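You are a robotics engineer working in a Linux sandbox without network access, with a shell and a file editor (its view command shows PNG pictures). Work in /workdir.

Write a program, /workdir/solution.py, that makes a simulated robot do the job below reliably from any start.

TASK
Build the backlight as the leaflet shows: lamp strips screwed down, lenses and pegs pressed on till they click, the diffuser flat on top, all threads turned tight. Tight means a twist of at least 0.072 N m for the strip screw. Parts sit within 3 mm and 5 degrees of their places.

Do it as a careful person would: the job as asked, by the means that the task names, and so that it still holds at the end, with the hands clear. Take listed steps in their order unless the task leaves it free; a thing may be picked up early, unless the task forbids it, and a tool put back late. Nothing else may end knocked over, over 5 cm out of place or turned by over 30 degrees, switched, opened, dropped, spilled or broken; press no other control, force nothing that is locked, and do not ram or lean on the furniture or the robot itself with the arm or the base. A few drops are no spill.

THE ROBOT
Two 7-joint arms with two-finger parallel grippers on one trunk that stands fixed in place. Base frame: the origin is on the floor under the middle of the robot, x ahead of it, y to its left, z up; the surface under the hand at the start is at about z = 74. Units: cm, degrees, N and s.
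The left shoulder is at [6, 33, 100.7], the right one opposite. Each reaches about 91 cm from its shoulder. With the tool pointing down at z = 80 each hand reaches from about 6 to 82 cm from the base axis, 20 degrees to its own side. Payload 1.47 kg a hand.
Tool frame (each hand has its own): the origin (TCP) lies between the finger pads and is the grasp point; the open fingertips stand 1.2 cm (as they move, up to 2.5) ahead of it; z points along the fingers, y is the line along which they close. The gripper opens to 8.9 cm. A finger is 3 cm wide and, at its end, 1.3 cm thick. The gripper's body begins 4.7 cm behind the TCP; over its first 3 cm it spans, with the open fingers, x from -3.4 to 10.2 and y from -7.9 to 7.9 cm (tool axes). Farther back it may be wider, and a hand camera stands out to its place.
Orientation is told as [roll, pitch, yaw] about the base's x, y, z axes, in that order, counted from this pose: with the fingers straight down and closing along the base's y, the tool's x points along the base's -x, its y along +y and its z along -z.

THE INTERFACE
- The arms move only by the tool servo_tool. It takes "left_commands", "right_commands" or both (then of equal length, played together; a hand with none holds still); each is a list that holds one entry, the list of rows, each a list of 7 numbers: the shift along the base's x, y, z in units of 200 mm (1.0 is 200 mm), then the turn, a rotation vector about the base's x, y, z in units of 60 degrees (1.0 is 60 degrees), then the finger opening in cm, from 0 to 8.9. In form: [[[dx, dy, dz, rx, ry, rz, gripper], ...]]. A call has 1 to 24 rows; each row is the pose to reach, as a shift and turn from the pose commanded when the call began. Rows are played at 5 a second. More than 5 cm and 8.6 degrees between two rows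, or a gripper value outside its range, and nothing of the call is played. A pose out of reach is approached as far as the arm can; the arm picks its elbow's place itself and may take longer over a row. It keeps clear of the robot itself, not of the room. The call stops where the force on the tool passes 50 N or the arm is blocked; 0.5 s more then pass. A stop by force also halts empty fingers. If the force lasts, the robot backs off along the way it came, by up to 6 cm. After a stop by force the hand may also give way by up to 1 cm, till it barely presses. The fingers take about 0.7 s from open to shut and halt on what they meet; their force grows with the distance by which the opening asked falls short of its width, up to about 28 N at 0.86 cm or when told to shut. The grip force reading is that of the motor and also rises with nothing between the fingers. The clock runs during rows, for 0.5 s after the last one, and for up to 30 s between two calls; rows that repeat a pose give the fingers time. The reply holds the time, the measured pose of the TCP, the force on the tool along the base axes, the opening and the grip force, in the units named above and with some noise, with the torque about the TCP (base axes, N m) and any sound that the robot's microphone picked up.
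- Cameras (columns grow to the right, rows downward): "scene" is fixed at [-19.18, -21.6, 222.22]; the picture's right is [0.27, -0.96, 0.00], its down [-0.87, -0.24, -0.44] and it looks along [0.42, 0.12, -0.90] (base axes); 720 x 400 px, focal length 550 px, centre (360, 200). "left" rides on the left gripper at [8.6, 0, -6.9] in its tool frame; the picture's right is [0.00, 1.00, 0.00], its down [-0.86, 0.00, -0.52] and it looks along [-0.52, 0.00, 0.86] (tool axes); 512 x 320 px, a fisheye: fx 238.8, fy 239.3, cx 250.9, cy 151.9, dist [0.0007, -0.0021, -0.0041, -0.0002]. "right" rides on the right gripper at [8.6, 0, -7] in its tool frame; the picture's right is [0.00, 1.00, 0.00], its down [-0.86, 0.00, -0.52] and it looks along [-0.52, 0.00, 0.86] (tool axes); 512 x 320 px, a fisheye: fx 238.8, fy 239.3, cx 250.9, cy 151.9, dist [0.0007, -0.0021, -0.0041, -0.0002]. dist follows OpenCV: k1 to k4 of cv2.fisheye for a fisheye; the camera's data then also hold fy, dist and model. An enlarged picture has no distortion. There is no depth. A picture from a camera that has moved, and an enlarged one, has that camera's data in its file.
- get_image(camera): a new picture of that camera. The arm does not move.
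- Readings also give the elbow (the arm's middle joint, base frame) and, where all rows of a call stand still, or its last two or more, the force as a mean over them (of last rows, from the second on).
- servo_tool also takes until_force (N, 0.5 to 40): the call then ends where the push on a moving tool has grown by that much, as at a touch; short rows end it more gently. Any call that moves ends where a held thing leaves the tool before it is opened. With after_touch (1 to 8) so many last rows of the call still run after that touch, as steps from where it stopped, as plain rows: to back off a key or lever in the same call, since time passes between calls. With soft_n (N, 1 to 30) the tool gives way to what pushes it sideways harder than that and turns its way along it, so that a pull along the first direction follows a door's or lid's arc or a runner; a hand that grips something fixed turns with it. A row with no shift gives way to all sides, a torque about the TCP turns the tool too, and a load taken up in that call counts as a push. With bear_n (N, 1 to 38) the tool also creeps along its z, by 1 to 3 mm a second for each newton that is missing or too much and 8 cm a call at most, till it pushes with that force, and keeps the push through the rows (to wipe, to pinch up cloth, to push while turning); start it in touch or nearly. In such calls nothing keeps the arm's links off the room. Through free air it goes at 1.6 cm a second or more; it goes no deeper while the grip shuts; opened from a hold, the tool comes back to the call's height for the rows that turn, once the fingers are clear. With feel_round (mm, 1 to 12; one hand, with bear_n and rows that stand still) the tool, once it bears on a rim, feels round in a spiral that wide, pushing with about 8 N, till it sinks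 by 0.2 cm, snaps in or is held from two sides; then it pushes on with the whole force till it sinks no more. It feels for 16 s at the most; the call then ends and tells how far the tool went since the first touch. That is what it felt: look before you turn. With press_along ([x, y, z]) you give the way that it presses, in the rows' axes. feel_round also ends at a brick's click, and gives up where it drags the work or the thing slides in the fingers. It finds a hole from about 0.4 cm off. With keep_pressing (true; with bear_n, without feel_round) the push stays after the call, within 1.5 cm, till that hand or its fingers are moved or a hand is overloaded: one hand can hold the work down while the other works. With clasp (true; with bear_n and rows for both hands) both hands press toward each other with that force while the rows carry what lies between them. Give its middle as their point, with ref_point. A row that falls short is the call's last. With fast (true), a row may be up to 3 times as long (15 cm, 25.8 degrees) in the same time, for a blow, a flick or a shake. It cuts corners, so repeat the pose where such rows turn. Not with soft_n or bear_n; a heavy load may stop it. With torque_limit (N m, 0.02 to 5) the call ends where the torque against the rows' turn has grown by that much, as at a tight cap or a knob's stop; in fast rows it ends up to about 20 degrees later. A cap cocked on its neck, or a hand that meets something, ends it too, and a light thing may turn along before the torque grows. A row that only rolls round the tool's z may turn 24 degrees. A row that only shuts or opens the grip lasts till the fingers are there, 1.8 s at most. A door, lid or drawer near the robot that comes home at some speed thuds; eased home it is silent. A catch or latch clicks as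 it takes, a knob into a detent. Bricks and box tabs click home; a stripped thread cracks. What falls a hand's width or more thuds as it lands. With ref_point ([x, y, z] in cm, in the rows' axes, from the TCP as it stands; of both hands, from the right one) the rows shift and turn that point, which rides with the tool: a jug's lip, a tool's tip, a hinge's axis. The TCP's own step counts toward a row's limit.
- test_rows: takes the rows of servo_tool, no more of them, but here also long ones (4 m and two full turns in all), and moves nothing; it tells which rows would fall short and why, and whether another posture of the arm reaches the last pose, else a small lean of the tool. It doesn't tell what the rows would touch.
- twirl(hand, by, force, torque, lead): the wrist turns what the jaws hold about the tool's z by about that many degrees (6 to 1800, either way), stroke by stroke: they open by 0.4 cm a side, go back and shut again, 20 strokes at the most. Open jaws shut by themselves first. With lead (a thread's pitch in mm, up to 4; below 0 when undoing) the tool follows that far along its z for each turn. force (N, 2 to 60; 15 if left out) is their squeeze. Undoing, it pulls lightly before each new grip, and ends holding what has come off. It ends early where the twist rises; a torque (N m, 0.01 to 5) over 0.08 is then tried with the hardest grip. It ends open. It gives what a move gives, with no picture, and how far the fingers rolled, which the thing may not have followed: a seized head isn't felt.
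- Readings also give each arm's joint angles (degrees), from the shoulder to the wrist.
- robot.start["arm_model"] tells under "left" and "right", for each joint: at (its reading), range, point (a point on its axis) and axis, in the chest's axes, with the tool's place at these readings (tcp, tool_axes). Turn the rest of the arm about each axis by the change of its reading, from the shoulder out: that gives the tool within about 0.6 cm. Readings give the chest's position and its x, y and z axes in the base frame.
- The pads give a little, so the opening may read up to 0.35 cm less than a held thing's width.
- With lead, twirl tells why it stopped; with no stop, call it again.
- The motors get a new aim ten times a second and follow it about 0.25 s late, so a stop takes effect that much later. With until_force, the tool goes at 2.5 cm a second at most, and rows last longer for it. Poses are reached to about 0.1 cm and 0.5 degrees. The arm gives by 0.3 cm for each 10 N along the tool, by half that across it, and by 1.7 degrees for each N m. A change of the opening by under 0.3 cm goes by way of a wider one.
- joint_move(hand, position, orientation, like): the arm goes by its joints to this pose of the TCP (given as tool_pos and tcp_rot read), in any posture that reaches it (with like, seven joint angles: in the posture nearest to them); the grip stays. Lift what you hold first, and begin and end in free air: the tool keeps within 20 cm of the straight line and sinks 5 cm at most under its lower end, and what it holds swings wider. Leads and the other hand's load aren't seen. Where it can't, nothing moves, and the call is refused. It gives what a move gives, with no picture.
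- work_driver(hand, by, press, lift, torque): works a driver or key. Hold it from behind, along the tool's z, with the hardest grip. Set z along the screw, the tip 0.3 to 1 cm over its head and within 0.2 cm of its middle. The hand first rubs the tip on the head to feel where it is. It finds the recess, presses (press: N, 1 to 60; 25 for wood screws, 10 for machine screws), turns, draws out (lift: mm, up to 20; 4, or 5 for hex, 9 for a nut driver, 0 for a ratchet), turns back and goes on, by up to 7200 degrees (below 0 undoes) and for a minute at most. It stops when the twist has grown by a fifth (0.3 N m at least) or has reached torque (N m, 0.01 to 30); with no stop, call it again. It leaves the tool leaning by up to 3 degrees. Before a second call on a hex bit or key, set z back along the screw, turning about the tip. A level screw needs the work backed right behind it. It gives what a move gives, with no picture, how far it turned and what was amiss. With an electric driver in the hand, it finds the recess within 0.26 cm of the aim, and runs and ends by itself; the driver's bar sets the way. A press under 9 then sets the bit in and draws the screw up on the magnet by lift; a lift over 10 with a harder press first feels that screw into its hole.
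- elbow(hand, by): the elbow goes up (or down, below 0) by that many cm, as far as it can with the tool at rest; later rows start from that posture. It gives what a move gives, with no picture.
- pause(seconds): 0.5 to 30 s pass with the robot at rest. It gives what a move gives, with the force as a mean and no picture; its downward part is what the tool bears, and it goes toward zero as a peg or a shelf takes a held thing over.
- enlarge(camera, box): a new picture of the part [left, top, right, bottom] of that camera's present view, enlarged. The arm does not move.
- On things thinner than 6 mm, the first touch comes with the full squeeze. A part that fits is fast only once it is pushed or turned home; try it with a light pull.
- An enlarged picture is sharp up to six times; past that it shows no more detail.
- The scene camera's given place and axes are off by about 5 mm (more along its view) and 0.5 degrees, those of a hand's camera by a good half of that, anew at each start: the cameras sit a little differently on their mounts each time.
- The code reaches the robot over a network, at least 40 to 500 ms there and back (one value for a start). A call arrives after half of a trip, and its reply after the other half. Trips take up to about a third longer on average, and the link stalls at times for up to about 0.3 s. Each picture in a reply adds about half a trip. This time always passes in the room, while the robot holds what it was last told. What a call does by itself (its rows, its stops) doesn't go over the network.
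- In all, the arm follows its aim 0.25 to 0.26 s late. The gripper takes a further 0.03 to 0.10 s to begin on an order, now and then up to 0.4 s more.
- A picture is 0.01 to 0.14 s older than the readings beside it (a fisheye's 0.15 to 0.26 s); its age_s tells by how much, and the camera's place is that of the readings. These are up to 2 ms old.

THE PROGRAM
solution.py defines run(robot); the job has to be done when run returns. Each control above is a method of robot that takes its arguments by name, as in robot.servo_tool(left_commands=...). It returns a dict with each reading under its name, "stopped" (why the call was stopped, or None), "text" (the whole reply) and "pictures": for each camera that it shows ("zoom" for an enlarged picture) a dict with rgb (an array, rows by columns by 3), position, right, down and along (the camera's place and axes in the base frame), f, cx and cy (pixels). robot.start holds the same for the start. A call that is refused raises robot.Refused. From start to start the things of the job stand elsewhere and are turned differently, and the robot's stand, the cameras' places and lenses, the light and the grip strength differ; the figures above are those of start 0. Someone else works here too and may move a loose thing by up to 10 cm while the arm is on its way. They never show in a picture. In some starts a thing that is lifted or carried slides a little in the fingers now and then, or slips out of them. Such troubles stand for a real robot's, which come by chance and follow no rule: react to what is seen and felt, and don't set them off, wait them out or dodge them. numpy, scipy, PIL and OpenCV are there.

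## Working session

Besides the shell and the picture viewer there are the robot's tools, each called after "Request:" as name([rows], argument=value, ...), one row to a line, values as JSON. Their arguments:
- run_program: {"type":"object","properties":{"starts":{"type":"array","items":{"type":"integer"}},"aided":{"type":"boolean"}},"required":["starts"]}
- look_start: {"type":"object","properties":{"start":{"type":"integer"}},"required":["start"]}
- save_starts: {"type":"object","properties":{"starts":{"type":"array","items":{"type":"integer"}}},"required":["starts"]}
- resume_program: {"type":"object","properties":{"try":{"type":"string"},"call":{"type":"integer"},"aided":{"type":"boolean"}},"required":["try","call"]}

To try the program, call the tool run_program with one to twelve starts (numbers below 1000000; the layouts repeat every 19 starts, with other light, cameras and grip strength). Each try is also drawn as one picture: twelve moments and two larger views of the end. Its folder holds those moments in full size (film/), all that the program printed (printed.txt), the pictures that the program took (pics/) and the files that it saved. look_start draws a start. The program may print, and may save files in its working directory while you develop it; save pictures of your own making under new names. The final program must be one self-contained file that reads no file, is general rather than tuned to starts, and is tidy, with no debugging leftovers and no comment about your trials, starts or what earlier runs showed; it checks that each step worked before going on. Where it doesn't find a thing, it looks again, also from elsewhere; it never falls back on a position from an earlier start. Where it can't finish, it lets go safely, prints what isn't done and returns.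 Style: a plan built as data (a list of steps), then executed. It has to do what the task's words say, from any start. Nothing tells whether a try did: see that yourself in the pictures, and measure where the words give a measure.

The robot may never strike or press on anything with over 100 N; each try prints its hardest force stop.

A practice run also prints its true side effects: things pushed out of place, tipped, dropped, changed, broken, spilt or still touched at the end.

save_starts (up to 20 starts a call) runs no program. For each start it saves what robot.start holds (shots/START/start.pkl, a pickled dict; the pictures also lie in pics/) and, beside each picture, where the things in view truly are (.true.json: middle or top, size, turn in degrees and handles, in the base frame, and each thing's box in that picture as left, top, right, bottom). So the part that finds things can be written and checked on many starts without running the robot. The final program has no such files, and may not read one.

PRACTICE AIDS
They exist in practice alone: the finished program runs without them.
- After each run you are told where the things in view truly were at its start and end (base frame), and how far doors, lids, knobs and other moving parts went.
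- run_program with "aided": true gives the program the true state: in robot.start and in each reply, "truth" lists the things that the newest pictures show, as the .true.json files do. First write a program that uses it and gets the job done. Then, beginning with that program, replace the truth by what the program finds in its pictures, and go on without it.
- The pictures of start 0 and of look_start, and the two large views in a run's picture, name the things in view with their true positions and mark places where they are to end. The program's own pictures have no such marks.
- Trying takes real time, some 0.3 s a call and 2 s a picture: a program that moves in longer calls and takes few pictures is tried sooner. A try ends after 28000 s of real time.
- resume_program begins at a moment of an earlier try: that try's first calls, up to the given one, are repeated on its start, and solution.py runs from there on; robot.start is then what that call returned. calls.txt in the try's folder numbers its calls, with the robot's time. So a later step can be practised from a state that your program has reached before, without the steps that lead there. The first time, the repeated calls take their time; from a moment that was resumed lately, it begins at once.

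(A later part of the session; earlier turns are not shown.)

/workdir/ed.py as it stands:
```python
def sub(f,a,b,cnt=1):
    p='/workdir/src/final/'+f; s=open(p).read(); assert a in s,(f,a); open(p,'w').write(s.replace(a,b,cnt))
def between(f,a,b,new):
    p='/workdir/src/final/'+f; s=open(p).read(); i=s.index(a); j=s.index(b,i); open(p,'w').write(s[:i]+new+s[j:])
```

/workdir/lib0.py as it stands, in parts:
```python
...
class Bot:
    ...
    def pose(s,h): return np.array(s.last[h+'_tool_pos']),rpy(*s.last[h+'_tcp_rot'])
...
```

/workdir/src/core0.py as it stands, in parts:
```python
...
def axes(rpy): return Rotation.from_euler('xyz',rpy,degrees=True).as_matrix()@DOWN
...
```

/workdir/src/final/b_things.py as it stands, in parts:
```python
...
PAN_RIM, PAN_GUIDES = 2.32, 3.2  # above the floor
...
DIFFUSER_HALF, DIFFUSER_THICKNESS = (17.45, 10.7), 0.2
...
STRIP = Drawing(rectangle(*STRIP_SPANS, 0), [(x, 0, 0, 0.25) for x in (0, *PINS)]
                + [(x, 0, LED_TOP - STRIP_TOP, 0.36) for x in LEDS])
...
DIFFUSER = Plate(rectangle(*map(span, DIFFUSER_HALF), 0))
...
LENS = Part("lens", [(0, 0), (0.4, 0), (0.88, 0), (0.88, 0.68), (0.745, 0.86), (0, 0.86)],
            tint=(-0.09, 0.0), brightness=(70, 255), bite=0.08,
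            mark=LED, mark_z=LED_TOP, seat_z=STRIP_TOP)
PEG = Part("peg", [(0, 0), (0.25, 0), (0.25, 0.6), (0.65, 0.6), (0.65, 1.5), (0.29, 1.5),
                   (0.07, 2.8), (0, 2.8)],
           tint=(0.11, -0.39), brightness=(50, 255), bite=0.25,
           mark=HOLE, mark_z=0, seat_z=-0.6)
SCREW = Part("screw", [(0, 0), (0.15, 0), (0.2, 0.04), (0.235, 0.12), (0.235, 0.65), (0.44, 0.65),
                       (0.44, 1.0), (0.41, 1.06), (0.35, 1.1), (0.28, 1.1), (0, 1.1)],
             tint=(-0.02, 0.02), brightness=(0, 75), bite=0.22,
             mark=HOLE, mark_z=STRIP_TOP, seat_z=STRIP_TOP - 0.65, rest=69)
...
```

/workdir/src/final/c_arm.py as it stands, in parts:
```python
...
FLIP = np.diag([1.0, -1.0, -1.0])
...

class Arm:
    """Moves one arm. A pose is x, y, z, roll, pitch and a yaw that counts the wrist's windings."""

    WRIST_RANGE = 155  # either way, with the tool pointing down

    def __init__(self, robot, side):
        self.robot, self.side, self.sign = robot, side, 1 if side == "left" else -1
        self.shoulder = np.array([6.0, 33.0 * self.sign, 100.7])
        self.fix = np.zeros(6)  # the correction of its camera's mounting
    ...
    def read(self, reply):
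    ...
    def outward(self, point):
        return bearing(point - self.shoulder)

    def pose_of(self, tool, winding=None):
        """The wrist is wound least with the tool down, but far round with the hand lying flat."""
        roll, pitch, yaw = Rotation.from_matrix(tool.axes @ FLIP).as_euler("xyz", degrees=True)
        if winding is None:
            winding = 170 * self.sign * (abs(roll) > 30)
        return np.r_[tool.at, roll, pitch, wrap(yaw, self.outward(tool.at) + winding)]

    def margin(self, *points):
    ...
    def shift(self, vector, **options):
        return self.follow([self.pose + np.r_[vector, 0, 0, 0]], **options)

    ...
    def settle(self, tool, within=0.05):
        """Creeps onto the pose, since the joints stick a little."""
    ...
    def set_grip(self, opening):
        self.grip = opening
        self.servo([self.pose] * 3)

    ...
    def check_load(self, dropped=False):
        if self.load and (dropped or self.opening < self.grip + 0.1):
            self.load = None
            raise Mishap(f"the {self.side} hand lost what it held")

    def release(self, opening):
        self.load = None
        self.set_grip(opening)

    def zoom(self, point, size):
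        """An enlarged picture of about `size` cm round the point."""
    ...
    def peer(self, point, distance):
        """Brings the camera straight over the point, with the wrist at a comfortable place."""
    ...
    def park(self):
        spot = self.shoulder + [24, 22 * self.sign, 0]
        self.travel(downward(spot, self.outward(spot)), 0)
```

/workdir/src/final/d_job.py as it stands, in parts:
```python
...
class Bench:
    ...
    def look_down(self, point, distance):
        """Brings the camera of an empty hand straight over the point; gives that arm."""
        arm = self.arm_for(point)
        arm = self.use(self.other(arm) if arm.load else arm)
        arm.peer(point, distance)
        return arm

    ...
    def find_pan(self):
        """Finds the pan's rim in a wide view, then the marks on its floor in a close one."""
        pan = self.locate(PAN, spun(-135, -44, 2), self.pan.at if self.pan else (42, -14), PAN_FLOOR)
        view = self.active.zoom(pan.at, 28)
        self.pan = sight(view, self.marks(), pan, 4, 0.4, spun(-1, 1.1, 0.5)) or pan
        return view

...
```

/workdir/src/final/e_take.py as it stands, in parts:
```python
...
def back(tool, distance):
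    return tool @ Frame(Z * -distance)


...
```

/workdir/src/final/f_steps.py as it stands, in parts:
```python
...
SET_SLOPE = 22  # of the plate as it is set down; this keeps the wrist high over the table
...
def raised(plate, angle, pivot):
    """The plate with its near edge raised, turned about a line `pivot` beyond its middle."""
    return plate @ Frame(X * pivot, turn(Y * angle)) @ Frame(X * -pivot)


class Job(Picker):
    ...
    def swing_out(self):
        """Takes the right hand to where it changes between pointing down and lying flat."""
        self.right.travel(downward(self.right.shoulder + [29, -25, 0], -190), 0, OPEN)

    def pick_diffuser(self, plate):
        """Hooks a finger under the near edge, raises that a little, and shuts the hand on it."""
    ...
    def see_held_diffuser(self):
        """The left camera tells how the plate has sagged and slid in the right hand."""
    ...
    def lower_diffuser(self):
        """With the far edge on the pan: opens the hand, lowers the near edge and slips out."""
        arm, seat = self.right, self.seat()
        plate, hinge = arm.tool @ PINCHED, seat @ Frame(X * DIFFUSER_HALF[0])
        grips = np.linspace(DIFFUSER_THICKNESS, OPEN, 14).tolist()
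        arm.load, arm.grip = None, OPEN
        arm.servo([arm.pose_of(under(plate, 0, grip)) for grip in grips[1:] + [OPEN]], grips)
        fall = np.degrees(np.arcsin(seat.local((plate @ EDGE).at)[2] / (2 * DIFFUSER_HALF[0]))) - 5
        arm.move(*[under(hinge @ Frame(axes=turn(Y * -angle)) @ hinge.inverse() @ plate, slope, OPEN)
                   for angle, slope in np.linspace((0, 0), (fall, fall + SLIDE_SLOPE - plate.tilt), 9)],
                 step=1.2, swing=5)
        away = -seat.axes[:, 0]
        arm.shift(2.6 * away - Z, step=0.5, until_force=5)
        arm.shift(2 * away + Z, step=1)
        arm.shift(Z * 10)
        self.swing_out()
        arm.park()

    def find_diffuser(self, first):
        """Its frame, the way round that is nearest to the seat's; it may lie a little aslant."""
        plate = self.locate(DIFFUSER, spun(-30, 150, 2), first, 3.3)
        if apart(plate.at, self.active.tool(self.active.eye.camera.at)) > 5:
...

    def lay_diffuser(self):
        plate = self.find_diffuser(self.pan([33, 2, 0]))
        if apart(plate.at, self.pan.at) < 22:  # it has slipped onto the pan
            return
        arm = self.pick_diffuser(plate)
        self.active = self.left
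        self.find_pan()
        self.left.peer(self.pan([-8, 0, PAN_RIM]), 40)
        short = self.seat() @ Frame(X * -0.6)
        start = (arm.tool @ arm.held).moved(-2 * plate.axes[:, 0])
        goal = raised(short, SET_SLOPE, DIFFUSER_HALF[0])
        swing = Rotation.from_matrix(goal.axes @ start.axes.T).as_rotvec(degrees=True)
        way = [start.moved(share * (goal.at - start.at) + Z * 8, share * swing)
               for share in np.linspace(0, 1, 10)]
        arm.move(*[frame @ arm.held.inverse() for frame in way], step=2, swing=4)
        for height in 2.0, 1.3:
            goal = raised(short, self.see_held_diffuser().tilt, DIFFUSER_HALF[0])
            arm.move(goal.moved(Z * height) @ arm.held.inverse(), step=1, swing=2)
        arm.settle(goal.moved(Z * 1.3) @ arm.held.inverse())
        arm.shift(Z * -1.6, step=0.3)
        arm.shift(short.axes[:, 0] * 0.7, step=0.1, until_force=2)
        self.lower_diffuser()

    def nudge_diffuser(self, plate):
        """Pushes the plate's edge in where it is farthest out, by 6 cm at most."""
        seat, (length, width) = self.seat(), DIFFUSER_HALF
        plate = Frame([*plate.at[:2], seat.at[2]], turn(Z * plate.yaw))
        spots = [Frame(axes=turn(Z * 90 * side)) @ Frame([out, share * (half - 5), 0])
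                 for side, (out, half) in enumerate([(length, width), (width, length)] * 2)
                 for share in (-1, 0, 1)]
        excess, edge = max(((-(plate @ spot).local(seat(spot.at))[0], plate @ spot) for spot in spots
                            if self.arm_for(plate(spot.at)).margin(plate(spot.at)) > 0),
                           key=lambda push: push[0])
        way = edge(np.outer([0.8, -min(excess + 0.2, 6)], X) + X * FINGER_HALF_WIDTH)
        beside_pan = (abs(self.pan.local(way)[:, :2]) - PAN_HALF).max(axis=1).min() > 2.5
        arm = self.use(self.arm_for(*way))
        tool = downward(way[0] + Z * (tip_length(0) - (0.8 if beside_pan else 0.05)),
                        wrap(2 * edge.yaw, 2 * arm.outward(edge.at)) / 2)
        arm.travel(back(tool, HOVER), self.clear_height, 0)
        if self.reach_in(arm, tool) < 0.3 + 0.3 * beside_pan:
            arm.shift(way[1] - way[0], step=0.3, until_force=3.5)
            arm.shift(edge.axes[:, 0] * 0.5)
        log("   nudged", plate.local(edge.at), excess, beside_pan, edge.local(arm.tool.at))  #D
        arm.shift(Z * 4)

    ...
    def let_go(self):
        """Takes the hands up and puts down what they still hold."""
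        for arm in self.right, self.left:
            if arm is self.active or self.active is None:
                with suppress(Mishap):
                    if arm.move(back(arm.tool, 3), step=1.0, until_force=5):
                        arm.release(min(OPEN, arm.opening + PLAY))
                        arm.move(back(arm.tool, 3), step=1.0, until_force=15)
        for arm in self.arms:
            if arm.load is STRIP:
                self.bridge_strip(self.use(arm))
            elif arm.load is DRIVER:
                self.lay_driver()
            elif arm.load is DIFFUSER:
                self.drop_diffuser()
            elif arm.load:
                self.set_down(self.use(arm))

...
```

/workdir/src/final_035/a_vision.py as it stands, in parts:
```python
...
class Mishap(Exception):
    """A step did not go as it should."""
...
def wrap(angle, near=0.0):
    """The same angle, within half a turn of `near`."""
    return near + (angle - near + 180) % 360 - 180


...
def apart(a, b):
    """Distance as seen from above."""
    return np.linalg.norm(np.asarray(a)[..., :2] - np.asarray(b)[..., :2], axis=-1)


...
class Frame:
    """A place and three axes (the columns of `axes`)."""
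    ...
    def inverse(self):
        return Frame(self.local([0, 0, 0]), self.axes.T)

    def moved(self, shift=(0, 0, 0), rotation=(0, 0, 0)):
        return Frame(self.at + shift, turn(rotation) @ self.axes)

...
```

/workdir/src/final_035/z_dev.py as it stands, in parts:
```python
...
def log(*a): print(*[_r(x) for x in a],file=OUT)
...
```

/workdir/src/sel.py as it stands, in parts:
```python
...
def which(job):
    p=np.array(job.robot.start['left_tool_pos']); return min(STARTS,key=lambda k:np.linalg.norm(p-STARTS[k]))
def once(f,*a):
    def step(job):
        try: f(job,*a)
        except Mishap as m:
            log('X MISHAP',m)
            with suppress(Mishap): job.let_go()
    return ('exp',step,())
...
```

```bash
cd /workdir && python3 - <<'E'
exec(open('ed.py').read())
f='f_steps.py'
between(f,'    def lay_diffuser(self):','    def nudge_diffuser','''    def carry_diffuser(self, short):
        """Swings the held plate over the pan, till its far edge hangs over that of `short`."""
        arm = self.right
        start = arm.tool @ arm.held @ Frame(X * -2)
        goal = raised(short, SET_SLOPE, DIFFUSER_HALF[0])
        swing = Rotation.from_matrix(goal.axes @ start.axes.T).as_rotvec(degrees=True)
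        way = [start.moved(share * (goal.at - start.at) + Z * 8, share * swing)
               for share in np.linspace(0, 1, 10)]
        arm.move(*[frame @ arm.held.inverse() for frame in way], step=2, swing=4)

    def lay_diffuser(self):
        plate = self.find_diffuser(self.pan([33, 2, 0]))
        if apart(plate.at, self.pan.at) < 22:  # it has slipped onto the pan
            return
        arm = self.pick_diffuser(plate)
        self.active = self.left
        self.find_pan()
        self.left.peer(self.pan([-8, 0, PAN_RIM]), 40)
        short = self.seat() @ Frame(X * -0.6)
        self.carry_diffuser(short)
        for height in 2.0, 1.3:
            goal = raised(short, self.see_held_diffuser().tilt, DIFFUSER_HALF[0])
            arm.move(goal.moved(Z * height) @ arm.held.inverse(), step=1, swing=2)
        arm.settle(goal.moved(Z * 1.3) @ arm.held.inverse())
        arm.shift(Z * -1.6, step=0.3)
        arm.shift(short.axes[:, 0] * 0.7, step=0.1, until_force=2)
        self.lower_diffuser()

    def give_up_diffuser(self):
        """Lays the held plate on the pan by touch alone."""
        arm, seat = self.right, self.seat()
        if apart(arm.tool(arm.held.at), seat.at) > 8:
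            self.carry_diffuser(seat)
        low = raised(seat, SET_SLOPE, DIFFUSER_HALF[0]) @ arm.held.inverse()
        arm.move(low.moved(Z * 4), low.moved(Z), step=1, swing=2, until_force=4)
        self.lower_diffuser()

''')
sub(f,'''        arm.shift(2 * away + Z, step=1)
        arm.shift(Z * 10)
        self.swing_out()
        arm.park()
''','''        arm.shift(2 * away + Z, step=1)
        self.leave_diffuser()

    def leave_diffuser(self):
        self.right.shift(Z * 10)
        self.swing_out()
        self.right.park()
''')
sub(f,'''        for arm in self.right, self.left:
            if arm is self.active or self.active is None:
''','''        if self.right.load is DIFFUSER:
            self.give_up_diffuser()
        elif lies_flat(self.right.pose):
            self.right.move(back(self.right.tool, 5), step=1.0)
            self.leave_diffuser()
        for arm in self.right, self.left:
            if arm is self.active or self.active is None:
''')
sub(f,'''            elif arm.load is DIFFUSER:
                self.drop_diffuser()
''','')
sub('c_arm.py','''        roll, pitch, yaw = Rotation.from_matrix(tool.axes @ FLIP).as_euler("xyz", degrees=True)
        if winding is None:
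            winding = 170 * self.sign * (abs(roll) > 30)
        return np.r_[tool.at, roll, pitch, wrap(yaw, self.outward(tool.at) + winding)]
''','''        pose = np.r_[tool.at, Rotation.from_matrix(tool.axes @ FLIP).as_euler("xyz", degrees=True)]
        if winding is None:
            winding = 170 * self.sign * lies_flat(pose)
        return np.r_[pose[:5], wrap(pose[5], self.outward(tool.at) + winding)]
''')
sub('c_arm.py','''class Arm:''','''def lies_flat(pose):
    return abs(pose[3]) > 30


class Arm:''')
E
cat > src/t14.py <<'E'
ATTEMPTS=4
DROP={0:1,1:2,2:3,5:4,6:5,7:6,8:7,9:8,4:10}
def plate_truth(job):
    at=job.pan([10,0,3]); v=job.look_down(at,40).zoom(at,60)
    log('X plate',v.picture['id'],job.pan.at,job.pan.yaw,[(t['centre'],t['yaw'],t['tilt'],t['foot_top_z']) for t in v.picture['truth'] if 'diffuser' in t['name'] and t['size'][0]>15])
def arm_drop(job,k):
    mv=Arm.move
    def move(s,*tools,**o):
        if len(tools)==10 and s.load is DIFFUSER:
            Arm.move=mv
            if k<0: raise Mishap('forced')
            mv(s,*tools[:k],**o); s.release(1.2); mv(s,back(s.tool,3.2),step=3); s.set_grip(0); s.load=DIFFUSER
            s.check_load(True)
        return mv(s,*tools,**o)
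    Arm.move=move
def dev_filter(job,plan):
    k=which(job)
    if k in DROP or k==11:
        job.wanted.update({STRIP:0,SCREW:0,PEG:0,LENS:0})
        arm_drop(job,DROP.get(k,-1))
        return [plan[0],plan[22],once(plate_truth),plan[23],once(plate_truth)]
    if k==18:
        job.wanted.update({PEG:0,LENS:0}); return plan[:10]
    job.wanted.update({STRIP:0,SCREW:0,LENS:0})
    return [plan[0]]+plan[18:22]
E
./build.sh dev src/sel.py src/t14.py
```

```text
2056 solution.py
```

Request:
run_program(starts=[0,1,2,5,6,7,8,9,4,11,3,18], aided=true)

```text
start 0: the program ran to its end; ended at 282 s after 116 calls; force stops 0; side effects: none; picture: runs/037_start0/film.png
truly, at the start (base frame, cm): backlight pan middle [37.3, -11.0, 76.0], turned -90.0 degrees; diffuser plate middle [38.9, -43.9, 77.1], turned 172.0 degrees; lamp strip middle [39.8, 30.7, 76.1], turned 0.0 degrees; lamp strip middle [39.8, 27.3, 76.1], turned 0.0 degrees; strip screw middle [28.8, 34.3, 74.5], turned -133.0 degrees; strip screw middle [26.6, 12.7, 74.9], turned 28.0 degrees; lamp lens middle [49.5, 34.4, 74.4], turned 59.0 degrees; lamp lens middle [23.0, -7.0, 74.4], turned -157.0 degrees; lamp lens middle [43.4, 34.0, 74.4], turned -55.0 degrees; lamp lens middle [45.9, 9.3, 74.4], turned -82.0 degrees; lamp lens middle [31.5, 23.8, 74.8], turned 164.0 degrees; lamp lens middle [22.7, 0.4, 74.4], turned 117.0 degrees; lamp lens middle [22.4, 18.4, 74.4], turned -49.0 degrees; lamp lens middle [54.0, -2.3, 74.4], turned 121.0 degrees; support peg middle [58.5, 6.6, 75.4], turned -50.0 degrees; support peg middle [56.8, 29.6, 75.4], turned 64.0 degrees
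truly, at the end (base frame, cm): backlight pan middle [37.3, -11.0, 76.0], turned -90.0 degrees; diffuser plate middle [37.3, -10.9, 77.3], turned -90.0 degrees; lamp strip middle [39.8, 30.7, 76.1], turned 0.0 degrees; lamp strip middle [39.8, 27.3, 76.1], turned 0.0 degrees; strip screw middle [28.8, 34.3, 74.5], turned -133.0 degrees; strip screw middle [26.6, 12.7, 74.9], turned 28.0 degrees; lamp lens middle [49.5, 34.4, 74.4], turned 59.0 degrees; lamp lens middle [23.0, -7.0, 74.4], turned -157.0 degrees; lamp lens middle [43.4, 34.0, 74.4], turned -55.0 degrees; lamp lens middle [45.9, 9.3, 74.4], turned -82.0 degrees; lamp lens middle [31.5, 23.8, 74.8], turned 164.0 degrees; lamp lens middle [22.7, 0.4, 74.4], turned 117.0 degrees; lamp lens middle [22.4, 18.4, 74.4], turned -49.0 degrees; lamp lens middle [54.0, -2.3, 74.4], turned 121.0 degrees; support peg middle [58.5, 6.6, 75.4], turned -50.0 degrees; support peg middle [56.8, 29.6, 75.4], turned 64.0 degrees
lay the diffuser on top: the right hand lost what it held

start 1: the program ran to its end; ended at 277 s after 117 calls; force stops 0; side effects: none; picture: runs/037_start1/film.png
truly, at the start (base frame, cm): backlight pan middle [39.3, -5.4, 76.0], turned -92.0 degrees; diffuser plate middle [42.7, -38.1, 77.1], turned -177.0 degrees; lamp strip middle [44.8, 35.7, 76.1], turned 0.0 degrees; lamp strip middle [44.8, 32.3, 76.1], turned 0.0 degrees; strip screw middle [56.2, 0.3, 74.5], turned -38.0 degrees; lamp lens middle [42.9, 28.9, 74.8], turned 131.0 degrees; lamp lens middle [57.9, 6.5, 74.4], turned 131.0 degrees; lamp lens middle [50.9, 41.0, 74.4], turned -19.0 degrees; lamp lens middle [56.9, 11.2, 74.4], turned -135.0 degrees; lamp lens middle [61.8, 30.5, 74.4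], turned -32.0 degrees; lamp lens middle [27.5, 34.0, 74.4], turned -130.0 degrees; lamp lens middle [62.8, 26.0, 74.4], turned -67.0 degrees; lamp lens middle [57.8, 39.6, 74.4], turned 11.0 degrees; support peg middle [46.3, 41.0, 75.4], turned -58.0 degrees; support peg middle [32.0, 39.7, 75.4], turned 138.0 degrees; support peg middle [42.4, 24.2, 75.8], turned 96.0 degrees
truly, at the end (base frame, cm): backlight pan middle [39.3, -5.4, 76.0], turned -92.0 degrees; diffuser plate middle [39.4, -5.3, 77.3], turned -92.0 degrees; lamp strip middle [44.8, 35.7, 76.1], turned 0.0 degrees; lamp strip middle [44.8, 32.3, 76.1], turned 0.0 degrees; strip screw middle [65.7, 12.2, 74.9], turned 58.0 degrees; strip screw middle [56.2, 0.3, 74.5], turned -38.0 degrees; lamp lens middle [42.9, 28.9, 74.8], turned 131.0 degrees; lamp lens middle [57.9, 6.5, 74.4], turned 131.0 degrees; lamp lens middle [50.9, 41.0, 74.4], turned -19.0 degrees; lamp lens middle [56.9, 11.2, 74.4], turned -135.0 degrees; lamp lens middle [61.8, 30.5, 74.4], turned -32.0 degrees; lamp lens middle [27.5, 34.0, 74.4], turned -130.0 degrees; lamp lens middle [62.8, 26.0, 74.4], turned -67.0 degrees; lamp lens middle [57.8, 39.6, 74.4], turned 11.0 degrees; support peg middle [46.3, 41.0, 75.4], turned -58.0 degrees; support peg middle [32.0, 39.7, 75.4], turned 138.0 degrees
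lay the diffuser on top: the right hand lost what it held

start 2: the program ran to its end; ended at 264 s after 111 calls; force stops 0; side effects: none; picture: runs/037_start2/film.png
truly, at the start (base frame, cm): backlight pan middle [39.0, -15.4, 76.0], turned -95.0 degrees; diffuser plate middle [40.8, -48.0, 77.1], turned -180.0 degrees; lamp strip middle [39.8, 25.7, 76.1], turned 0.0 degrees; lamp strip middle [39.8, 22.3, 76.1], turned 0.0 degrees; strip screw middle [37.6, 12.1, 74.9], turned -92.0 degrees; lamp lens middle [34.6, 29.5, 74.4], turned 29.0 degrees; lamp lens middle [21.9, 2.2, 74.4], turned 93.0 degrees; lamp lens middle [56.7, 10.0, 74.4], turned 69.0 degrees; lamp lens middle [54.8, -6.3, 74.4], turned 103.0 degrees; lamp lens middle [23.2, -1.9, 74.4], turned -164.0 degrees; lamp lens middle [47.5, 31.0, 74.4], turned -47.0 degrees; lamp lens middle [48.0, 19.9, 74.8], turned -157.0 degrees; lamp lens middle [55.4, -19.2, 74.4], turned 132.0 degrees; support peg middle [57.5, 23.9, 75.4], turned -76.0 degrees; support peg middle [22.2, 21.9, 75.4], turned -60.0 degrees; support peg middle [57.8, 1.2, 75.4], turned -152.0 degrees
truly, at the end (base frame, cm): backlight pan middle [39.0, -15.4, 76.0], turned -95.0 degrees; diffuser plate middle [38.9, -15.3, 77.3], turned -95.0 degrees; lamp strip middle [39.8, 25.7, 76.1], turned 0.0 degrees; lamp strip middle [39.8, 22.3, 76.1], turned 0.0 degrees; strip screw middle [37.6, 12.1, 74.9], turned -92.0 degrees; strip screw middle [55.2, 18.9, 74.9], turned -147.0 degrees; lamp lens middle [34.6, 29.5, 74.4], turned 29.0 degrees; lamp lens middle [21.9, 2.2, 74.4], turned 93.0 degrees; lamp lens middle [56.7, 10.0, 74.4], turned 69.0 degrees; lamp lens middle [54.8, -6.3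, 74.4], turned 103.0 degrees; lamp lens middle [23.2, -1.9, 74.4], turned -164.0 degrees; lamp lens middle [47.5, 31.0, 74.4], turned -47.0 degrees; lamp lens middle [48.0, 19.9, 74.8], turned -157.0 degrees; lamp lens middle [55.4, -19.2, 74.4], turned 132.0 degrees; support peg middle [57.5, 23.9, 75.4], turned -76.0 degrees; support peg middle [22.2, 21.9, 75.4], turned -60.0 degrees
lay the diffuser on top: the right hand lost what it held

start 5: the program ran to its end; ended at 1361 s after 617 calls; force stops 0; side effects: none; picture: runs/037_start5/film.png
truly, at the start (base frame, cm): backlight pan middle [39.3, -22.5, 76.0], turned -90.0 degrees; diffuser plate middle [44.5, -53.7, 77.1], turned -179.0 degrees; lamp strip middle [44.8, 20.7, 76.1], turned 0.0 degrees; lamp strip middle [44.8, 17.3, 76.1], turned 0.0 degrees; lamp lens middle [62.4, 20.0, 74.4], turned 0.0 degrees; lamp lens middle [49.9, 15.2, 74.8], turned -132.0 degrees; lamp lens middle [27.3, 8.8, 74.4], turned 93.0 degrees; lamp lens middle [41.5, 24.3, 74.4], turned -133.0 degrees; lamp lens middle [57.5, -7.3, 74.4], turned -148.0 degrees; lamp lens middle [61.8, 10.2, 74.4], turned 74.0 degrees; lamp lens middle [58.1, -16.3, 74.4], turned 66.0 degrees; lamp lens middle [37.8, 8.2, 74.8], turned -134.0 degrees; support peg middle [67.1, 9.1, 75.8], turned 52.0 degrees; support peg middle [35.2, 25.0, 75.4], turned 72.0 degrees; support peg middle [43.0, 11.7, 75.8], turned -133.0 degrees; support peg middle [55.3, -20.0, 75.4], turned -81.0 degrees
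truly, at the end (base frame, cm): backlight pan middle [39.2, -22.4, 76.0], turned -89.0 degrees; diffuser plate middle [38.6, -22.2, 77.3], turned -106.0 degrees; lamp strip middle [44.8, 20.7, 76.1], turned 0.0 degrees; lamp strip middle [44.8, 17.3, 76.1], turned 0.0 degrees; strip screw middle [66.4, 3.0, 74.9], turned -160.0 degrees; strip screw middle [54.1, -25.4, 74.5], turned -170.0 degrees; lamp lens middle [62.4, 20.0, 74.4], turned 0.0 degrees; lamp lens middle [49.9, 15.2, 74.8], turned -132.0 degrees; lamp lens middle [27.3, 8.8, 74.4], turned 93.0 degrees; lamp lens middle [41.5, 24.3, 74.4], turned -133.0 degrees; lamp lens middle [57.5, -7.3, 74.4], turned -148.0 degrees; lamp lens middle [61.8, 10.2, 74.4], turned 74.0 degrees; lamp lens middle [58.1, -16.3, 74.4], turned 66.0 degrees; lamp lens middle [37.8, 8.2, 74.8], turned -134.0 degrees; support peg middle [67.1, 9.1, 75.8], turned 52.0 degrees; support peg middle [35.2, 25.0, 75.4], turned 72.0 degrees
lay the diffuser on top: the right hand lost what it held
seat the diffuser between the guides: it does not drop between the guides
seat the diffuser between the guides: the left arm fell short
seat the diffuser between the guides: the left arm fell short
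seat the diffuser between the guides: the left arm fell short
Not done: seat the diffuser between the guides
Not done: exp

start 6: the program ran to its end; ended at 2677 s after 1407 calls; force stops 0; side effects: none; picture: runs/037_start6/film.png
truly, at the start (base frame, cm): backlight pan middle [47.3, -16.0, 76.0], turned -90.0 degrees; diffuser plate middle [47.5, -48.5, 77.1], turned 174.0 degrees; lamp strip middle [49.8, 25.7, 76.1], turned 0.0 degrees; lamp strip middle [49.8, 22.3, 76.1], turned 0.0 degrees; lamp lens middle [68.5, 9.5, 74.4], turned 134.0 degrees; lamp lens middle [49.5, 13.6, 74.8], turned -73.0 degrees; lamp lens middle [61.9, 1.7, 74.4], turned -124.0 degrees; lamp lens middle [66.2, -6.9, 74.4], turned 35.0 degrees; lamp lens middle [42.0, 13.9, 74.8], turned 67.0 degrees; lamp lens middle [40.0, 29.6, 74.4], turned -72.0 degrees; lamp lens middle [32.9, 1.0, 74.4], turned 17.0 degrees; lamp lens middle [35.1, 18.9, 74.8], turned 91.0 degrees; support peg middle [32.2, -3.5, 75.4], turned -112.0 degrees; support peg middle [65.6, -14.1, 75.4], turned 124.0 degrees; support peg middle [66.5, 15.2, 75.4], turned 124.0 degrees; support peg middle [65.7, -27.7, 75.4], turned 0.0 degrees
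truly, at the end (base frame, cm): backlight pan middle [46.9, -15.7, 76.0], turned -80.0 degrees; diffuser plate middle [45.8, -15.6, 77.3], turned -96.0 degrees; lamp strip middle [49.8, 25.7, 76.1], turned 0.0 degrees; lamp strip middle [49.8, 22.3, 76.1], turned 0.0 degrees; strip screw middle [64.5, -2.8, 74.5], turned -153.0 degrees; lamp lens middle [68.5, 9.5, 74.4], turned 134.0 degrees; lamp lens middle [49.5, 13.6, 74.8], turned -73.0 degrees; lamp lens middle [61.9, 1.7, 74.4], turned -124.0 degrees; lamp lens middle [66.2, -6.9, 74.4], turned 35.0 degrees; lamp lens middle [42.0, 13.9, 74.8], turned 67.0 degrees; lamp lens middle [40.0, 29.6, 74.4], turned -72.0 degrees; lamp lens middle [32.8, 1.1, 74.4], turned 16.0 degrees; lamp lens middle [35.1, 18.9, 74.8], turned 91.0 degrees; support peg middle [32.2, -3.5, 75.4], turned -112.0 degrees; support peg middle [65.6, -14.1, 75.4], turned 124.0 degrees; support peg middle [66.5, 15.2, 75.4], turned 124.0 degrees
lay the diffuser on top: the right hand lost what it held
seat the diffuser between the guides: it does not drop between the guides
seat the diffuser between the guides: it does not drop between the guides
seat the diffuser between the guides: it does not drop between the guides
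seat the diffuser between the guides: it does not drop between the guides
Not done: seat the diffuser between the guides
Not done: exp

start 7: the program ran to its end; ended at 2590 s after 1267 calls; force stops 0; side effects: none; picture: runs/037_start7/film.png
truly, at the start (base frame, cm): backlight pan middle [42.1, -14.8, 76.0], turned -90.0 degrees; diffuser plate middle [42.3, -48.8, 77.1], turned 169.0 degrees; lamp strip middle [44.8, 25.7, 76.1], turned 0.0 degrees; lamp strip middle [44.8, 22.3, 76.1], turned 0.0 degrees; lamp lens middle [27.1, 24.0, 74.4], turned -79.0 degrees; lamp lens middle [60.1, -1.7, 74.4], turned -90.0 degrees; lamp lens middle [27.3, 8.0, 74.4], turned 72.0 degrees; lamp lens middle [51.2, 30.7, 74.4], turned 159.0 degrees; lamp lens middle [31.1, 10.4, 74.8], turned -92.0 degrees; lamp lens middle [33.5, 29.5, 74.4], turned 32.0 degrees; lamp lens middle [60.6, -21.7, 74.4], turned -64.0 degrees; lamp lens middle [60.9, -7.8, 74.4], turned 42.0 degrees; support peg middle [32.3, 16.6, 75.8], turned 71.0 degrees; support peg middle [27.2, -10.1, 75.4], turned -7.0 degrees; support peg middle [39.6, 17.8, 75.8], turned -112.0 degrees; support peg middle [27.1, -5.4, 75.4], turned 157.0 degrees
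truly, at the end (base frame, cm): backlight pan middle [42.1, -14.8, 76.0], turned -90.0 degrees; diffuser plate middle [44.4, -18.9, 77.7], turned -113.0 degrees; lamp strip middle [44.8, 25.7, 76.1], turned 0.0 degrees; lamp strip middle [44.8, 22.3, 76.1], turned 0.0 degrees; strip screw middle [63.3, 14.5, 74.5], turned 21.0 degrees; lamp lens middle [27.1, 24.0, 74.4], turned -79.0 degrees; lamp lens middle [60.1, -1.7, 74.4], turned -90.0 degrees; lamp lens middle [27.3, 8.0, 74.4], turned 72.0 degrees; lamp lens middle [51.2, 30.7, 74.4], turned 159.0 degrees; lamp lens middle [31.1, 10.4, 74.8], turned -92.0 degrees; lamp lens middle [33.5, 29.5, 74.4], turned 32.0 degrees; lamp lens middle [60.6, -21.7, 74.4], turned -64.0 degrees; lamp lens middle [60.9, -7.8, 74.4], turned 42.0 degrees; support peg middle [32.3, 16.6, 75.8], turned 71.0 degrees; support peg middle [27.2, -10.1, 75.4], turned -7.0 degrees; support peg middle [39.6, 17.8, 75.8], turned -112.0 degrees
lay the diffuser on top: the right hand lost what it held
seat the diffuser between the guides: it does not drop between the guides
seat the diffuser between the guides: it does not drop between the guides
seat the diffuser between the guides: it does not drop between the guides
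seat the diffuser between the guides: it does not drop between the guides
Not done: seat the diffuser between the guides
Not done: exp

start 8: the program ran to its end; ended at 2812 s after 1401 calls; force stops 0; side effects: none; picture: runs/037_start8/film.png
truly, at the start (base frame, cm): backlight pan middle [37.3, -21.0, 76.0], turned -90.0 degrees; diffuser plate middle [39.6, -51.9, 77.1], turned -180.0 degrees; lamp strip middle [39.8, 20.7, 76.1], turned 0.0 degrees; lamp strip middle [39.8, 17.3, 76.1], turned 0.0 degrees; strip screw middle [24.6, 24.4, 74.5], turned -72.0 degrees; lamp lens middle [26.5, 3.2, 74.8], turned -118.0 degrees; lamp lens middle [30.4, 15.3, 74.8], turned 103.0 degrees; lamp lens middle [40.9, 8.8, 74.8], turned 66.0 degrees; lamp lens middle [56.4, -4.6, 74.4], turned -144.0 degrees; lamp lens middle [30.6, 27.3, 74.4], turned 143.0 degrees; lamp lens middle [57.7, 17.2, 74.4], turned -17.0 degrees; lamp lens middle [53.6, -28.8, 74.4], turned 26.0 degrees; lamp lens middle [51.7, -3.4, 74.4], turned -48.0 degrees; support peg middle [23.0, -5.5, 75.4], turned 63.0 degrees; support peg middle [56.2, -11.4, 75.4], turned -95.0 degrees; support peg middle [43.4, 24.5, 75.4], turned -18.0 degrees
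truly, at the end (base frame, cm): backlight pan middle [37.4, -19.8, 76.0], turned -82.0 degrees; diffuser plate middle [38.3, -20.5, 77.7], turned -94.0 degrees; lamp strip middle [39.8, 20.7, 76.1], turned 0.0 degrees; lamp strip middle [39.8, 17.3, 76.1], turned 0.0 degrees; strip screw middle [24.6, 24.4, 74.5], turned -72.0 degrees; lamp lens middle [26.5, 3.2, 74.8], turned -118.0 degrees; lamp lens middle [30.4, 15.3, 74.8], turned 103.0 degrees; lamp lens middle [40.9, 8.8, 74.8], turned 66.0 degrees; lamp lens middle [56.4, -4.6, 74.4], turned -144.0 degrees; lamp lens middle [30.6, 27.3, 74.4], turned 143.0 degrees; lamp lens middle [57.7, 17.2, 74.4], turned -17.0 degrees; lamp lens middle [53.6, -28.8, 74.4], turned 26.0 degrees; lamp lens middle [51.7, -3.4, 74.4], turned -48.0 degrees; support peg middle [23.0, -5.5, 75.4], turned 63.0 degrees; support peg middle [56.2, -11.4, 75.4], turned -95.0 degrees; support peg middle [43.4, 24.5, 75.4], turned -18.0 degrees
lay the diffuser on top: the right hand lost what it held
seat the diffuser between the guides: it does not drop between the guides
seat the diffuser between the guides: it does not drop between the guides
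seat the diffuser between the guides: it does not drop between the guides
seat the diffuser between the guides: it does not drop between the guides
Not done: seat the diffuser between the guides
Not done: exp

start 9: the program ran to its end; ended at 2507 s after 1411 calls; force stops 0; side effects: none; picture: runs/037_start9/film.png
truly, at the start (base frame, cm): backlight pan middle [46.4, -15.3, 76.0], turned -90.0 degrees; diffuser plate middle [46.9, -48.9, 77.1], turned 177.0 degrees; lamp strip middle [49.8, 25.7, 76.1], turned 0.0 degrees; lamp strip middle [49.8, 22.3, 76.1], turned 0.0 degrees; lamp lens middle [37.1, 11.0, 74.8], turned 107.0 degrees; lamp lens middle [62.7, -14.7, 74.4], turned -155.0 degrees; lamp lens middle [48.9, 19.9, 74.8], turned 110.0 degrees; lamp lens middle [39.9, 30.1, 74.4], turned 3.0 degrees; lamp lens middle [32.4, 0.0, 74.4], turned -23.0 degrees; lamp lens middle [32.2, 13.0, 74.4], turned -35.0 degrees; lamp lens middle [37.4, 20.1, 74.8], turned -18.0 degrees; lamp lens middle [50.1, 29.6, 74.4], turned 140.0 degrees; support peg middle [63.0, 6.9, 75.8], turned -18.0 degrees; support peg middle [58.4, 29.5, 75.4], turned 34.0 degrees; support peg middle [65.7, 5.7, 76.2], turned 89.0 degrees; support peg middle [61.1, -8.6, 75.4], turned 102.0 degrees
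truly, at the end (base frame, cm): backlight pan middle [46.8, -14.9, 76.0], turned -84.0 degrees; diffuser plate middle [47.7, -15.8, 77.7], turned -95.0 degrees; lamp strip middle [49.8, 25.7, 76.1], turned 0.0 degrees; lamp strip middle [49.8, 22.3, 76.1], turned 0.0 degrees; strip screw middle [50.5, 15.5, 74.9], turned 169.0 degrees; strip screw middle [64.2, -9.0, 74.5], turned -180.0 degrees; lamp lens middle [37.1, 11.0, 74.8], turned 107.0 degrees; lamp lens middle [65.5, -22.2, 74.4], turned -137.0 degrees; lamp lens middle [48.9, 19.9, 74.8], turned 110.0 degrees; lamp lens middle [39.9, 30.1, 74.4], turned 3.0 degrees; lamp lens middle [32.4, 0.0, 74.4], turned -23.0 degrees; lamp lens middle [32.2, 13.0, 74.4], turned -35.0 degrees; lamp lens middle [37.4, 20.1, 74.8], turned -18.0 degrees; lamp lens middle [50.1, 29.6, 74.4], turned 140.0 degrees; support peg middle [63.0, 6.9, 75.8], turned -18.0 degrees; support peg middle [58.4, 29.5, 75.4], turned 34.0 degrees
lay the diffuser on top: the right hand lost what it held
seat the diffuser between the guides: it does not drop between the guides
seat the diffuser between the guides: it does not drop between the guides
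seat the diffuser between the guides: it does not drop between the guides
seat the diffuser between the guides: it does not drop between the guides
Not done: seat the diffuser between the guides
Not done: exp

start 4: the program ran to its end; ended at 218 s after 80 calls; force stops 0; side effects: none; picture: runs/037_start4/film.png
truly, at the start (base frame, cm): backlight pan middle [42.3, -6.0, 76.0], turned -90.0 degrees; diffuser plate middle [45.0, -39.0, 77.1], turned -180.0 degrees; lamp strip middle [44.8, 35.7, 76.1], turned 0.0 degrees; lamp strip middle [44.8, 32.3, 76.1], turned 0.0 degrees; lamp lens middle [57.6, 30.3, 74.8], turned 156.0 degrees; lamp lens middle [27.9, 3.4, 74.4], turned 29.0 degrees; lamp lens middle [43.6, 23.0, 74.8], turned 2.0 degrees; lamp lens middle [35.8, 27.7, 74.8], turned 19.0 degrees; lamp lens middle [59.5, 5.4, 74.4], turned -29.0 degrees; lamp lens middle [43.8, 27.1, 74.8], turned 162.0 degrees; lamp lens middle [40.3, 23.5, 74.8], turned 90.0 degrees; lamp lens middle [41.2, 40.8, 74.4], turned -108.0 degrees; support peg middle [60.0, 15.4, 76.2], turned -9.0 degrees; support peg middle [62.8, 29.3, 75.4], turned 51.0 degrees; support peg middle [30.4, 16.8, 75.8], turned 127.0 degrees; support peg middle [56.9, 9.4, 75.4], turned 91.0 degrees
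truly, at the end (base frame, cm): backlight pan middle [42.3, -6.0, 76.0], turned -90.0 degrees; diffuser plate middle [42.2, -5.9, 77.3], turned -90.0 degrees; lamp strip middle [44.8, 35.7, 76.1], turned 0.0 degrees; lamp strip middle [44.8, 32.3, 76.1], turned 0.0 degrees; strip screw middle [59.2, 12.2, 74.5], turned -1.0 degrees; strip screw middle [64.7, 24.6, 75.3], turned -156.0 degrees; lamp lens middle [57.6, 30.3, 74.8], turned 156.0 degrees; lamp lens middle [27.9, 3.4, 74.4], turned 29.0 degrees; lamp lens middle [43.6, 23.0, 74.8], turned 2.0 degrees; lamp lens middle [35.8, 27.7, 74.8], turned 19.0 degrees; lamp lens middle [59.5, 5.4, 74.4], turned -29.0 degrees; lamp lens middle [43.8, 27.1, 74.8], turned 162.0 degrees; lamp lens middle [40.3, 23.5, 74.8], turned 90.0 degrees; lamp lens middle [41.2, 40.8, 74.4], turned -108.0 degrees; support peg middle [60.0, 15.4, 76.2], turned -9.0 degrees; support peg middle [62.8, 29.3, 75.4], turned 51.0 degrees
lay the diffuser on top: the right hand lost what it held

start 11: the program ran to its end; ended at 323 s after 128 calls; force stops 0; side effects: none; picture: runs/037_start11/film.png
truly, at the start (base frame, cm): backlight pan middle [42.3, -26.0, 76.0], turned -90.0 degrees; diffuser plate middle [43.9, -58.7, 77.1], turned -175.0 degrees; lamp strip middle [44.8, 15.7, 76.1], turned 0.0 degrees; lamp strip middle [44.8, 12.3, 76.1], turned 0.0 degrees; strip screw middle [29.0, 0.2, 75.3], turned 65.0 degrees; lamp lens middle [58.9, -9.3, 74.4], turned 130.0 degrees; lamp lens middle [35.6, 20.1, 74.4], turned -150.0 degrees; lamp lens middle [62.5, 12.3, 74.4], turned 0.0 degrees; lamp lens middle [49.6, 20.4, 74.4], turned -8.0 degrees; lamp lens middle [62.0, -5.0, 74.4], turned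 -39.0 degrees; lamp lens middle [28.1, -13.3, 74.4], turned 103.0 degrees; lamp lens middle [31.8, 6.1, 74.8], turned -123.0 degrees; lamp lens middle [46.0, 3.5, 74.8], turned -50.0 degrees; support peg middle [28.1, -18.4, 75.4], turned 25.0 degrees; support peg middle [57.8, -1.0, 75.8], turned -50.0 degrees; support peg middle [65.0, 1.8, 75.7], turned 24.0 degrees
truly, at the end (base frame, cm): backlight pan middle [42.3, -26.0, 76.0], turned -90.0 degrees; diffuser plate middle [42.4, -26.0, 77.3], turned -90.0 degrees; lamp strip middle [44.9, 15.8, 76.1], turned 0.0 degrees; lamp strip middle [44.9, 12.4, 76.1], turned 0.0 degrees; strip screw middle [29.1, 0.2, 75.3], turned 65.0 degrees; lamp lens middle [58.9, -9.3, 74.4], turned 130.0 degrees; lamp lens middle [35.6, 20.1, 74.4], turned -150.0 degrees; lamp lens middle [62.5, 12.3, 74.4], turned 0.0 degrees; lamp lens middle [49.6, 20.4, 74.4], turned -8.0 degrees; lamp lens middle [62.0, -5.0, 74.4], turned -39.0 degrees; lamp lens middle [28.1, -13.3, 74.4], turned 103.0 degrees; lamp lens middle [31.9, 6.1, 74.8], turned -123.0 degrees; lamp lens middle [46.1, 3.6, 74.8], turned -50.0 degrees; support peg middle [28.1, -18.4, 75.4], turned 25.0 degrees; support peg middle [57.9, -0.9, 75.8], turned -50.0 degrees; support peg middle [65.0, 1.8, 75.7], turned 24.0 degrees
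lay the diffuser on top: forced

start 3: the program ran to its end; ended at 453 s after 284 calls; force stops 0; side effects: none; picture: runs/037_start3/film.png
truly, at the start (base frame, cm): backlight pan middle [42.4, -9.8, 76.0], turned -89.0 degrees; diffuser plate middle [45.8, -43.0, 77.1], turned -180.0 degrees; lamp strip middle [44.8, 30.7, 76.1], turned 0.0 degrees; lamp strip middle [44.8, 27.3, 76.1], turned 0.0 degrees; strip screw middle [44.0, 19.2, 74.9], turned 173.0 degrees; lamp lens middle [47.8, 33.9, 74.4], turned -156.0 degrees; lamp lens middle [27.8, 31.7, 74.4], turned -126.0 degrees; lamp lens middle [27.7, 13.8, 74.4], turned 124.0 degrees; lamp lens middle [32.3, 22.3, 74.8], turned 16.0 degrees; lamp lens middle [27.6, -8.5, 74.4], turned -159.0 degrees; lamp lens middle [40.7, 24.8, 74.8], turned -90.0 degrees; lamp lens middle [62.1, 18.6, 74.4], turned 152.0 degrees; lamp lens middle [31.4, 12.3, 74.8], turned 172.0 degrees; support peg middle [65.9, 22.1, 75.0], turned 143.0 degrees; support peg middle [59.7, 13.0, 75.8], turned -18.0 degrees; support peg middle [60.0, -6.7, 75.4], turned 149.0 degrees
truly, at the end (base frame, cm): backlight pan middle [42.5, -9.8, 76.0], turned -90.0 degrees; diffuser plate middle [45.8, -43.0, 77.1], turned -180.0 degrees; lamp strip middle [44.8, 30.7, 76.1], turned 0.0 degrees; lamp strip middle [44.8, 27.3, 76.1], turned 0.0 degrees; lamp lens middle [47.8, 33.9, 74.4], turned -156.0 degrees; lamp lens middle [27.8, 31.7, 74.4], turned -126.0 degrees; lamp lens middle [27.7, 13.8, 74.4], turned 124.0 degrees; lamp lens middle [32.3, 22.3, 74.8], turned 16.0 degrees; lamp lens middle [27.6, -8.5, 74.4], turned -159.0 degrees; lamp lens middle [40.7, 24.8, 74.8], turned -90.0 degrees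; lamp lens middle [62.1, 18.6, 74.4], turned 152.0 degrees; lamp lens middle [31.4, 12.3, 74.8], turned 172.0 degrees; support peg middle [42.6, -22.3, 75.7], turned 60.0 degrees; support peg middle [42.5, -5.3, 75.7], turned -148.0 degrees; support peg middle [42.5, -14.3, 75.7], turned 99.0 degrees; support peg middle [42.4, 2.7, 75.7], turned 150.0 degrees

start 18: the program ran to its end; ended at 662 s after 327 calls; force stops 0; side effects: none; picture: runs/037_start18/film.png
truly, at the start (base frame, cm): backlight pan middle [42.3, -6.0, 76.0], turned -90.0 degrees; diffuser plate middle [44.1, -38.9, 77.1], turned 174.0 degrees; lamp strip middle [44.8, 35.7, 76.1], turned 0.0 degrees; lamp strip middle [44.8, 32.3, 76.1], turned 0.0 degrees; lamp lens middle [59.0, 8.9, 74.4], turned -143.0 degrees; lamp lens middle [27.7, 20.7, 74.4], turned 173.0 degrees; lamp lens middle [56.9, 3.5, 74.4], turned -151.0 degrees; lamp lens middle [31.1, 22.4, 74.8], turned -89.0 degrees; lamp lens middle [28.2, 8.1, 74.4], turned -73.0 degrees; lamp lens middle [33.7, 39.5, 74.4], turned 142.0 degrees; lamp lens middle [60.2, 13.1, 74.4], turned -8.0 degrees; lamp lens middle [28.4, 1.8, 74.4], turned -84.0 degrees; support peg middle [62.0, 22.8, 75.4], turned -149.0 degrees; support peg middle [58.3, -4.3, 75.4], turned 9.0 degrees; support peg middle [63.2, 16.4, 75.4], turned 96.0 degrees; support peg middle [62.3, 34.6, 75.4], turned -171.0 degrees
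truly, at the end (base frame, cm): backlight pan middle [42.3, -6.0, 76.0], turned -90.0 degrees; diffuser plate middle [44.1, -38.9, 77.1], turned 174.0 degrees; lamp strip middle [46.8, -6.0, 75.4], turned -90.0 degrees; lamp strip middle [37.8, -6.0, 75.4], turned -90.0 degrees; strip screw middle [44.5, 2.7, 75.3], turned 140.0 degrees; lamp lens middle [59.0, 8.9, 74.4], turned -143.0 degrees; lamp lens middle [27.7, 20.7, 74.4], turned 173.0 degrees; lamp lens middle [56.9, 3.5, 74.4], turned -151.0 degrees; lamp lens middle [31.1, 22.4, 74.8], turned -89.0 degrees; lamp lens middle [28.2, 8.1, 74.4], turned -73.0 degrees; lamp lens middle [33.7, 39.5, 74.4], turned 142.0 degrees; lamp lens middle [60.2, 13.1, 74.4], turned -8.0 degrees; lamp lens middle [28.4, 1.8, 74.4], turned -84.0 degrees; support peg middle [62.0, 22.8, 75.4], turned -149.0 degrees; support peg middle [58.3, -4.3, 75.4], turned 9.0 degrees; support peg middle [63.2, 16.4, 75.4], turned 96.0 degrees
start a screw by hand: the left hand lost what it held
start a screw by hand: the fingers did not shut on the thing as they should
start a screw by hand: the fingers did not shut on the thing as they should
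start a screw by hand: the fingers did not shut on the thing as they should
Not done: start a screw by hand
Not done: start a screw by hand
Not done: spin a screw down
Not done: spin a screw down
Not done: turn a screw tight
Not done: turn a screw tight
Not done: put the screwdriver back
```

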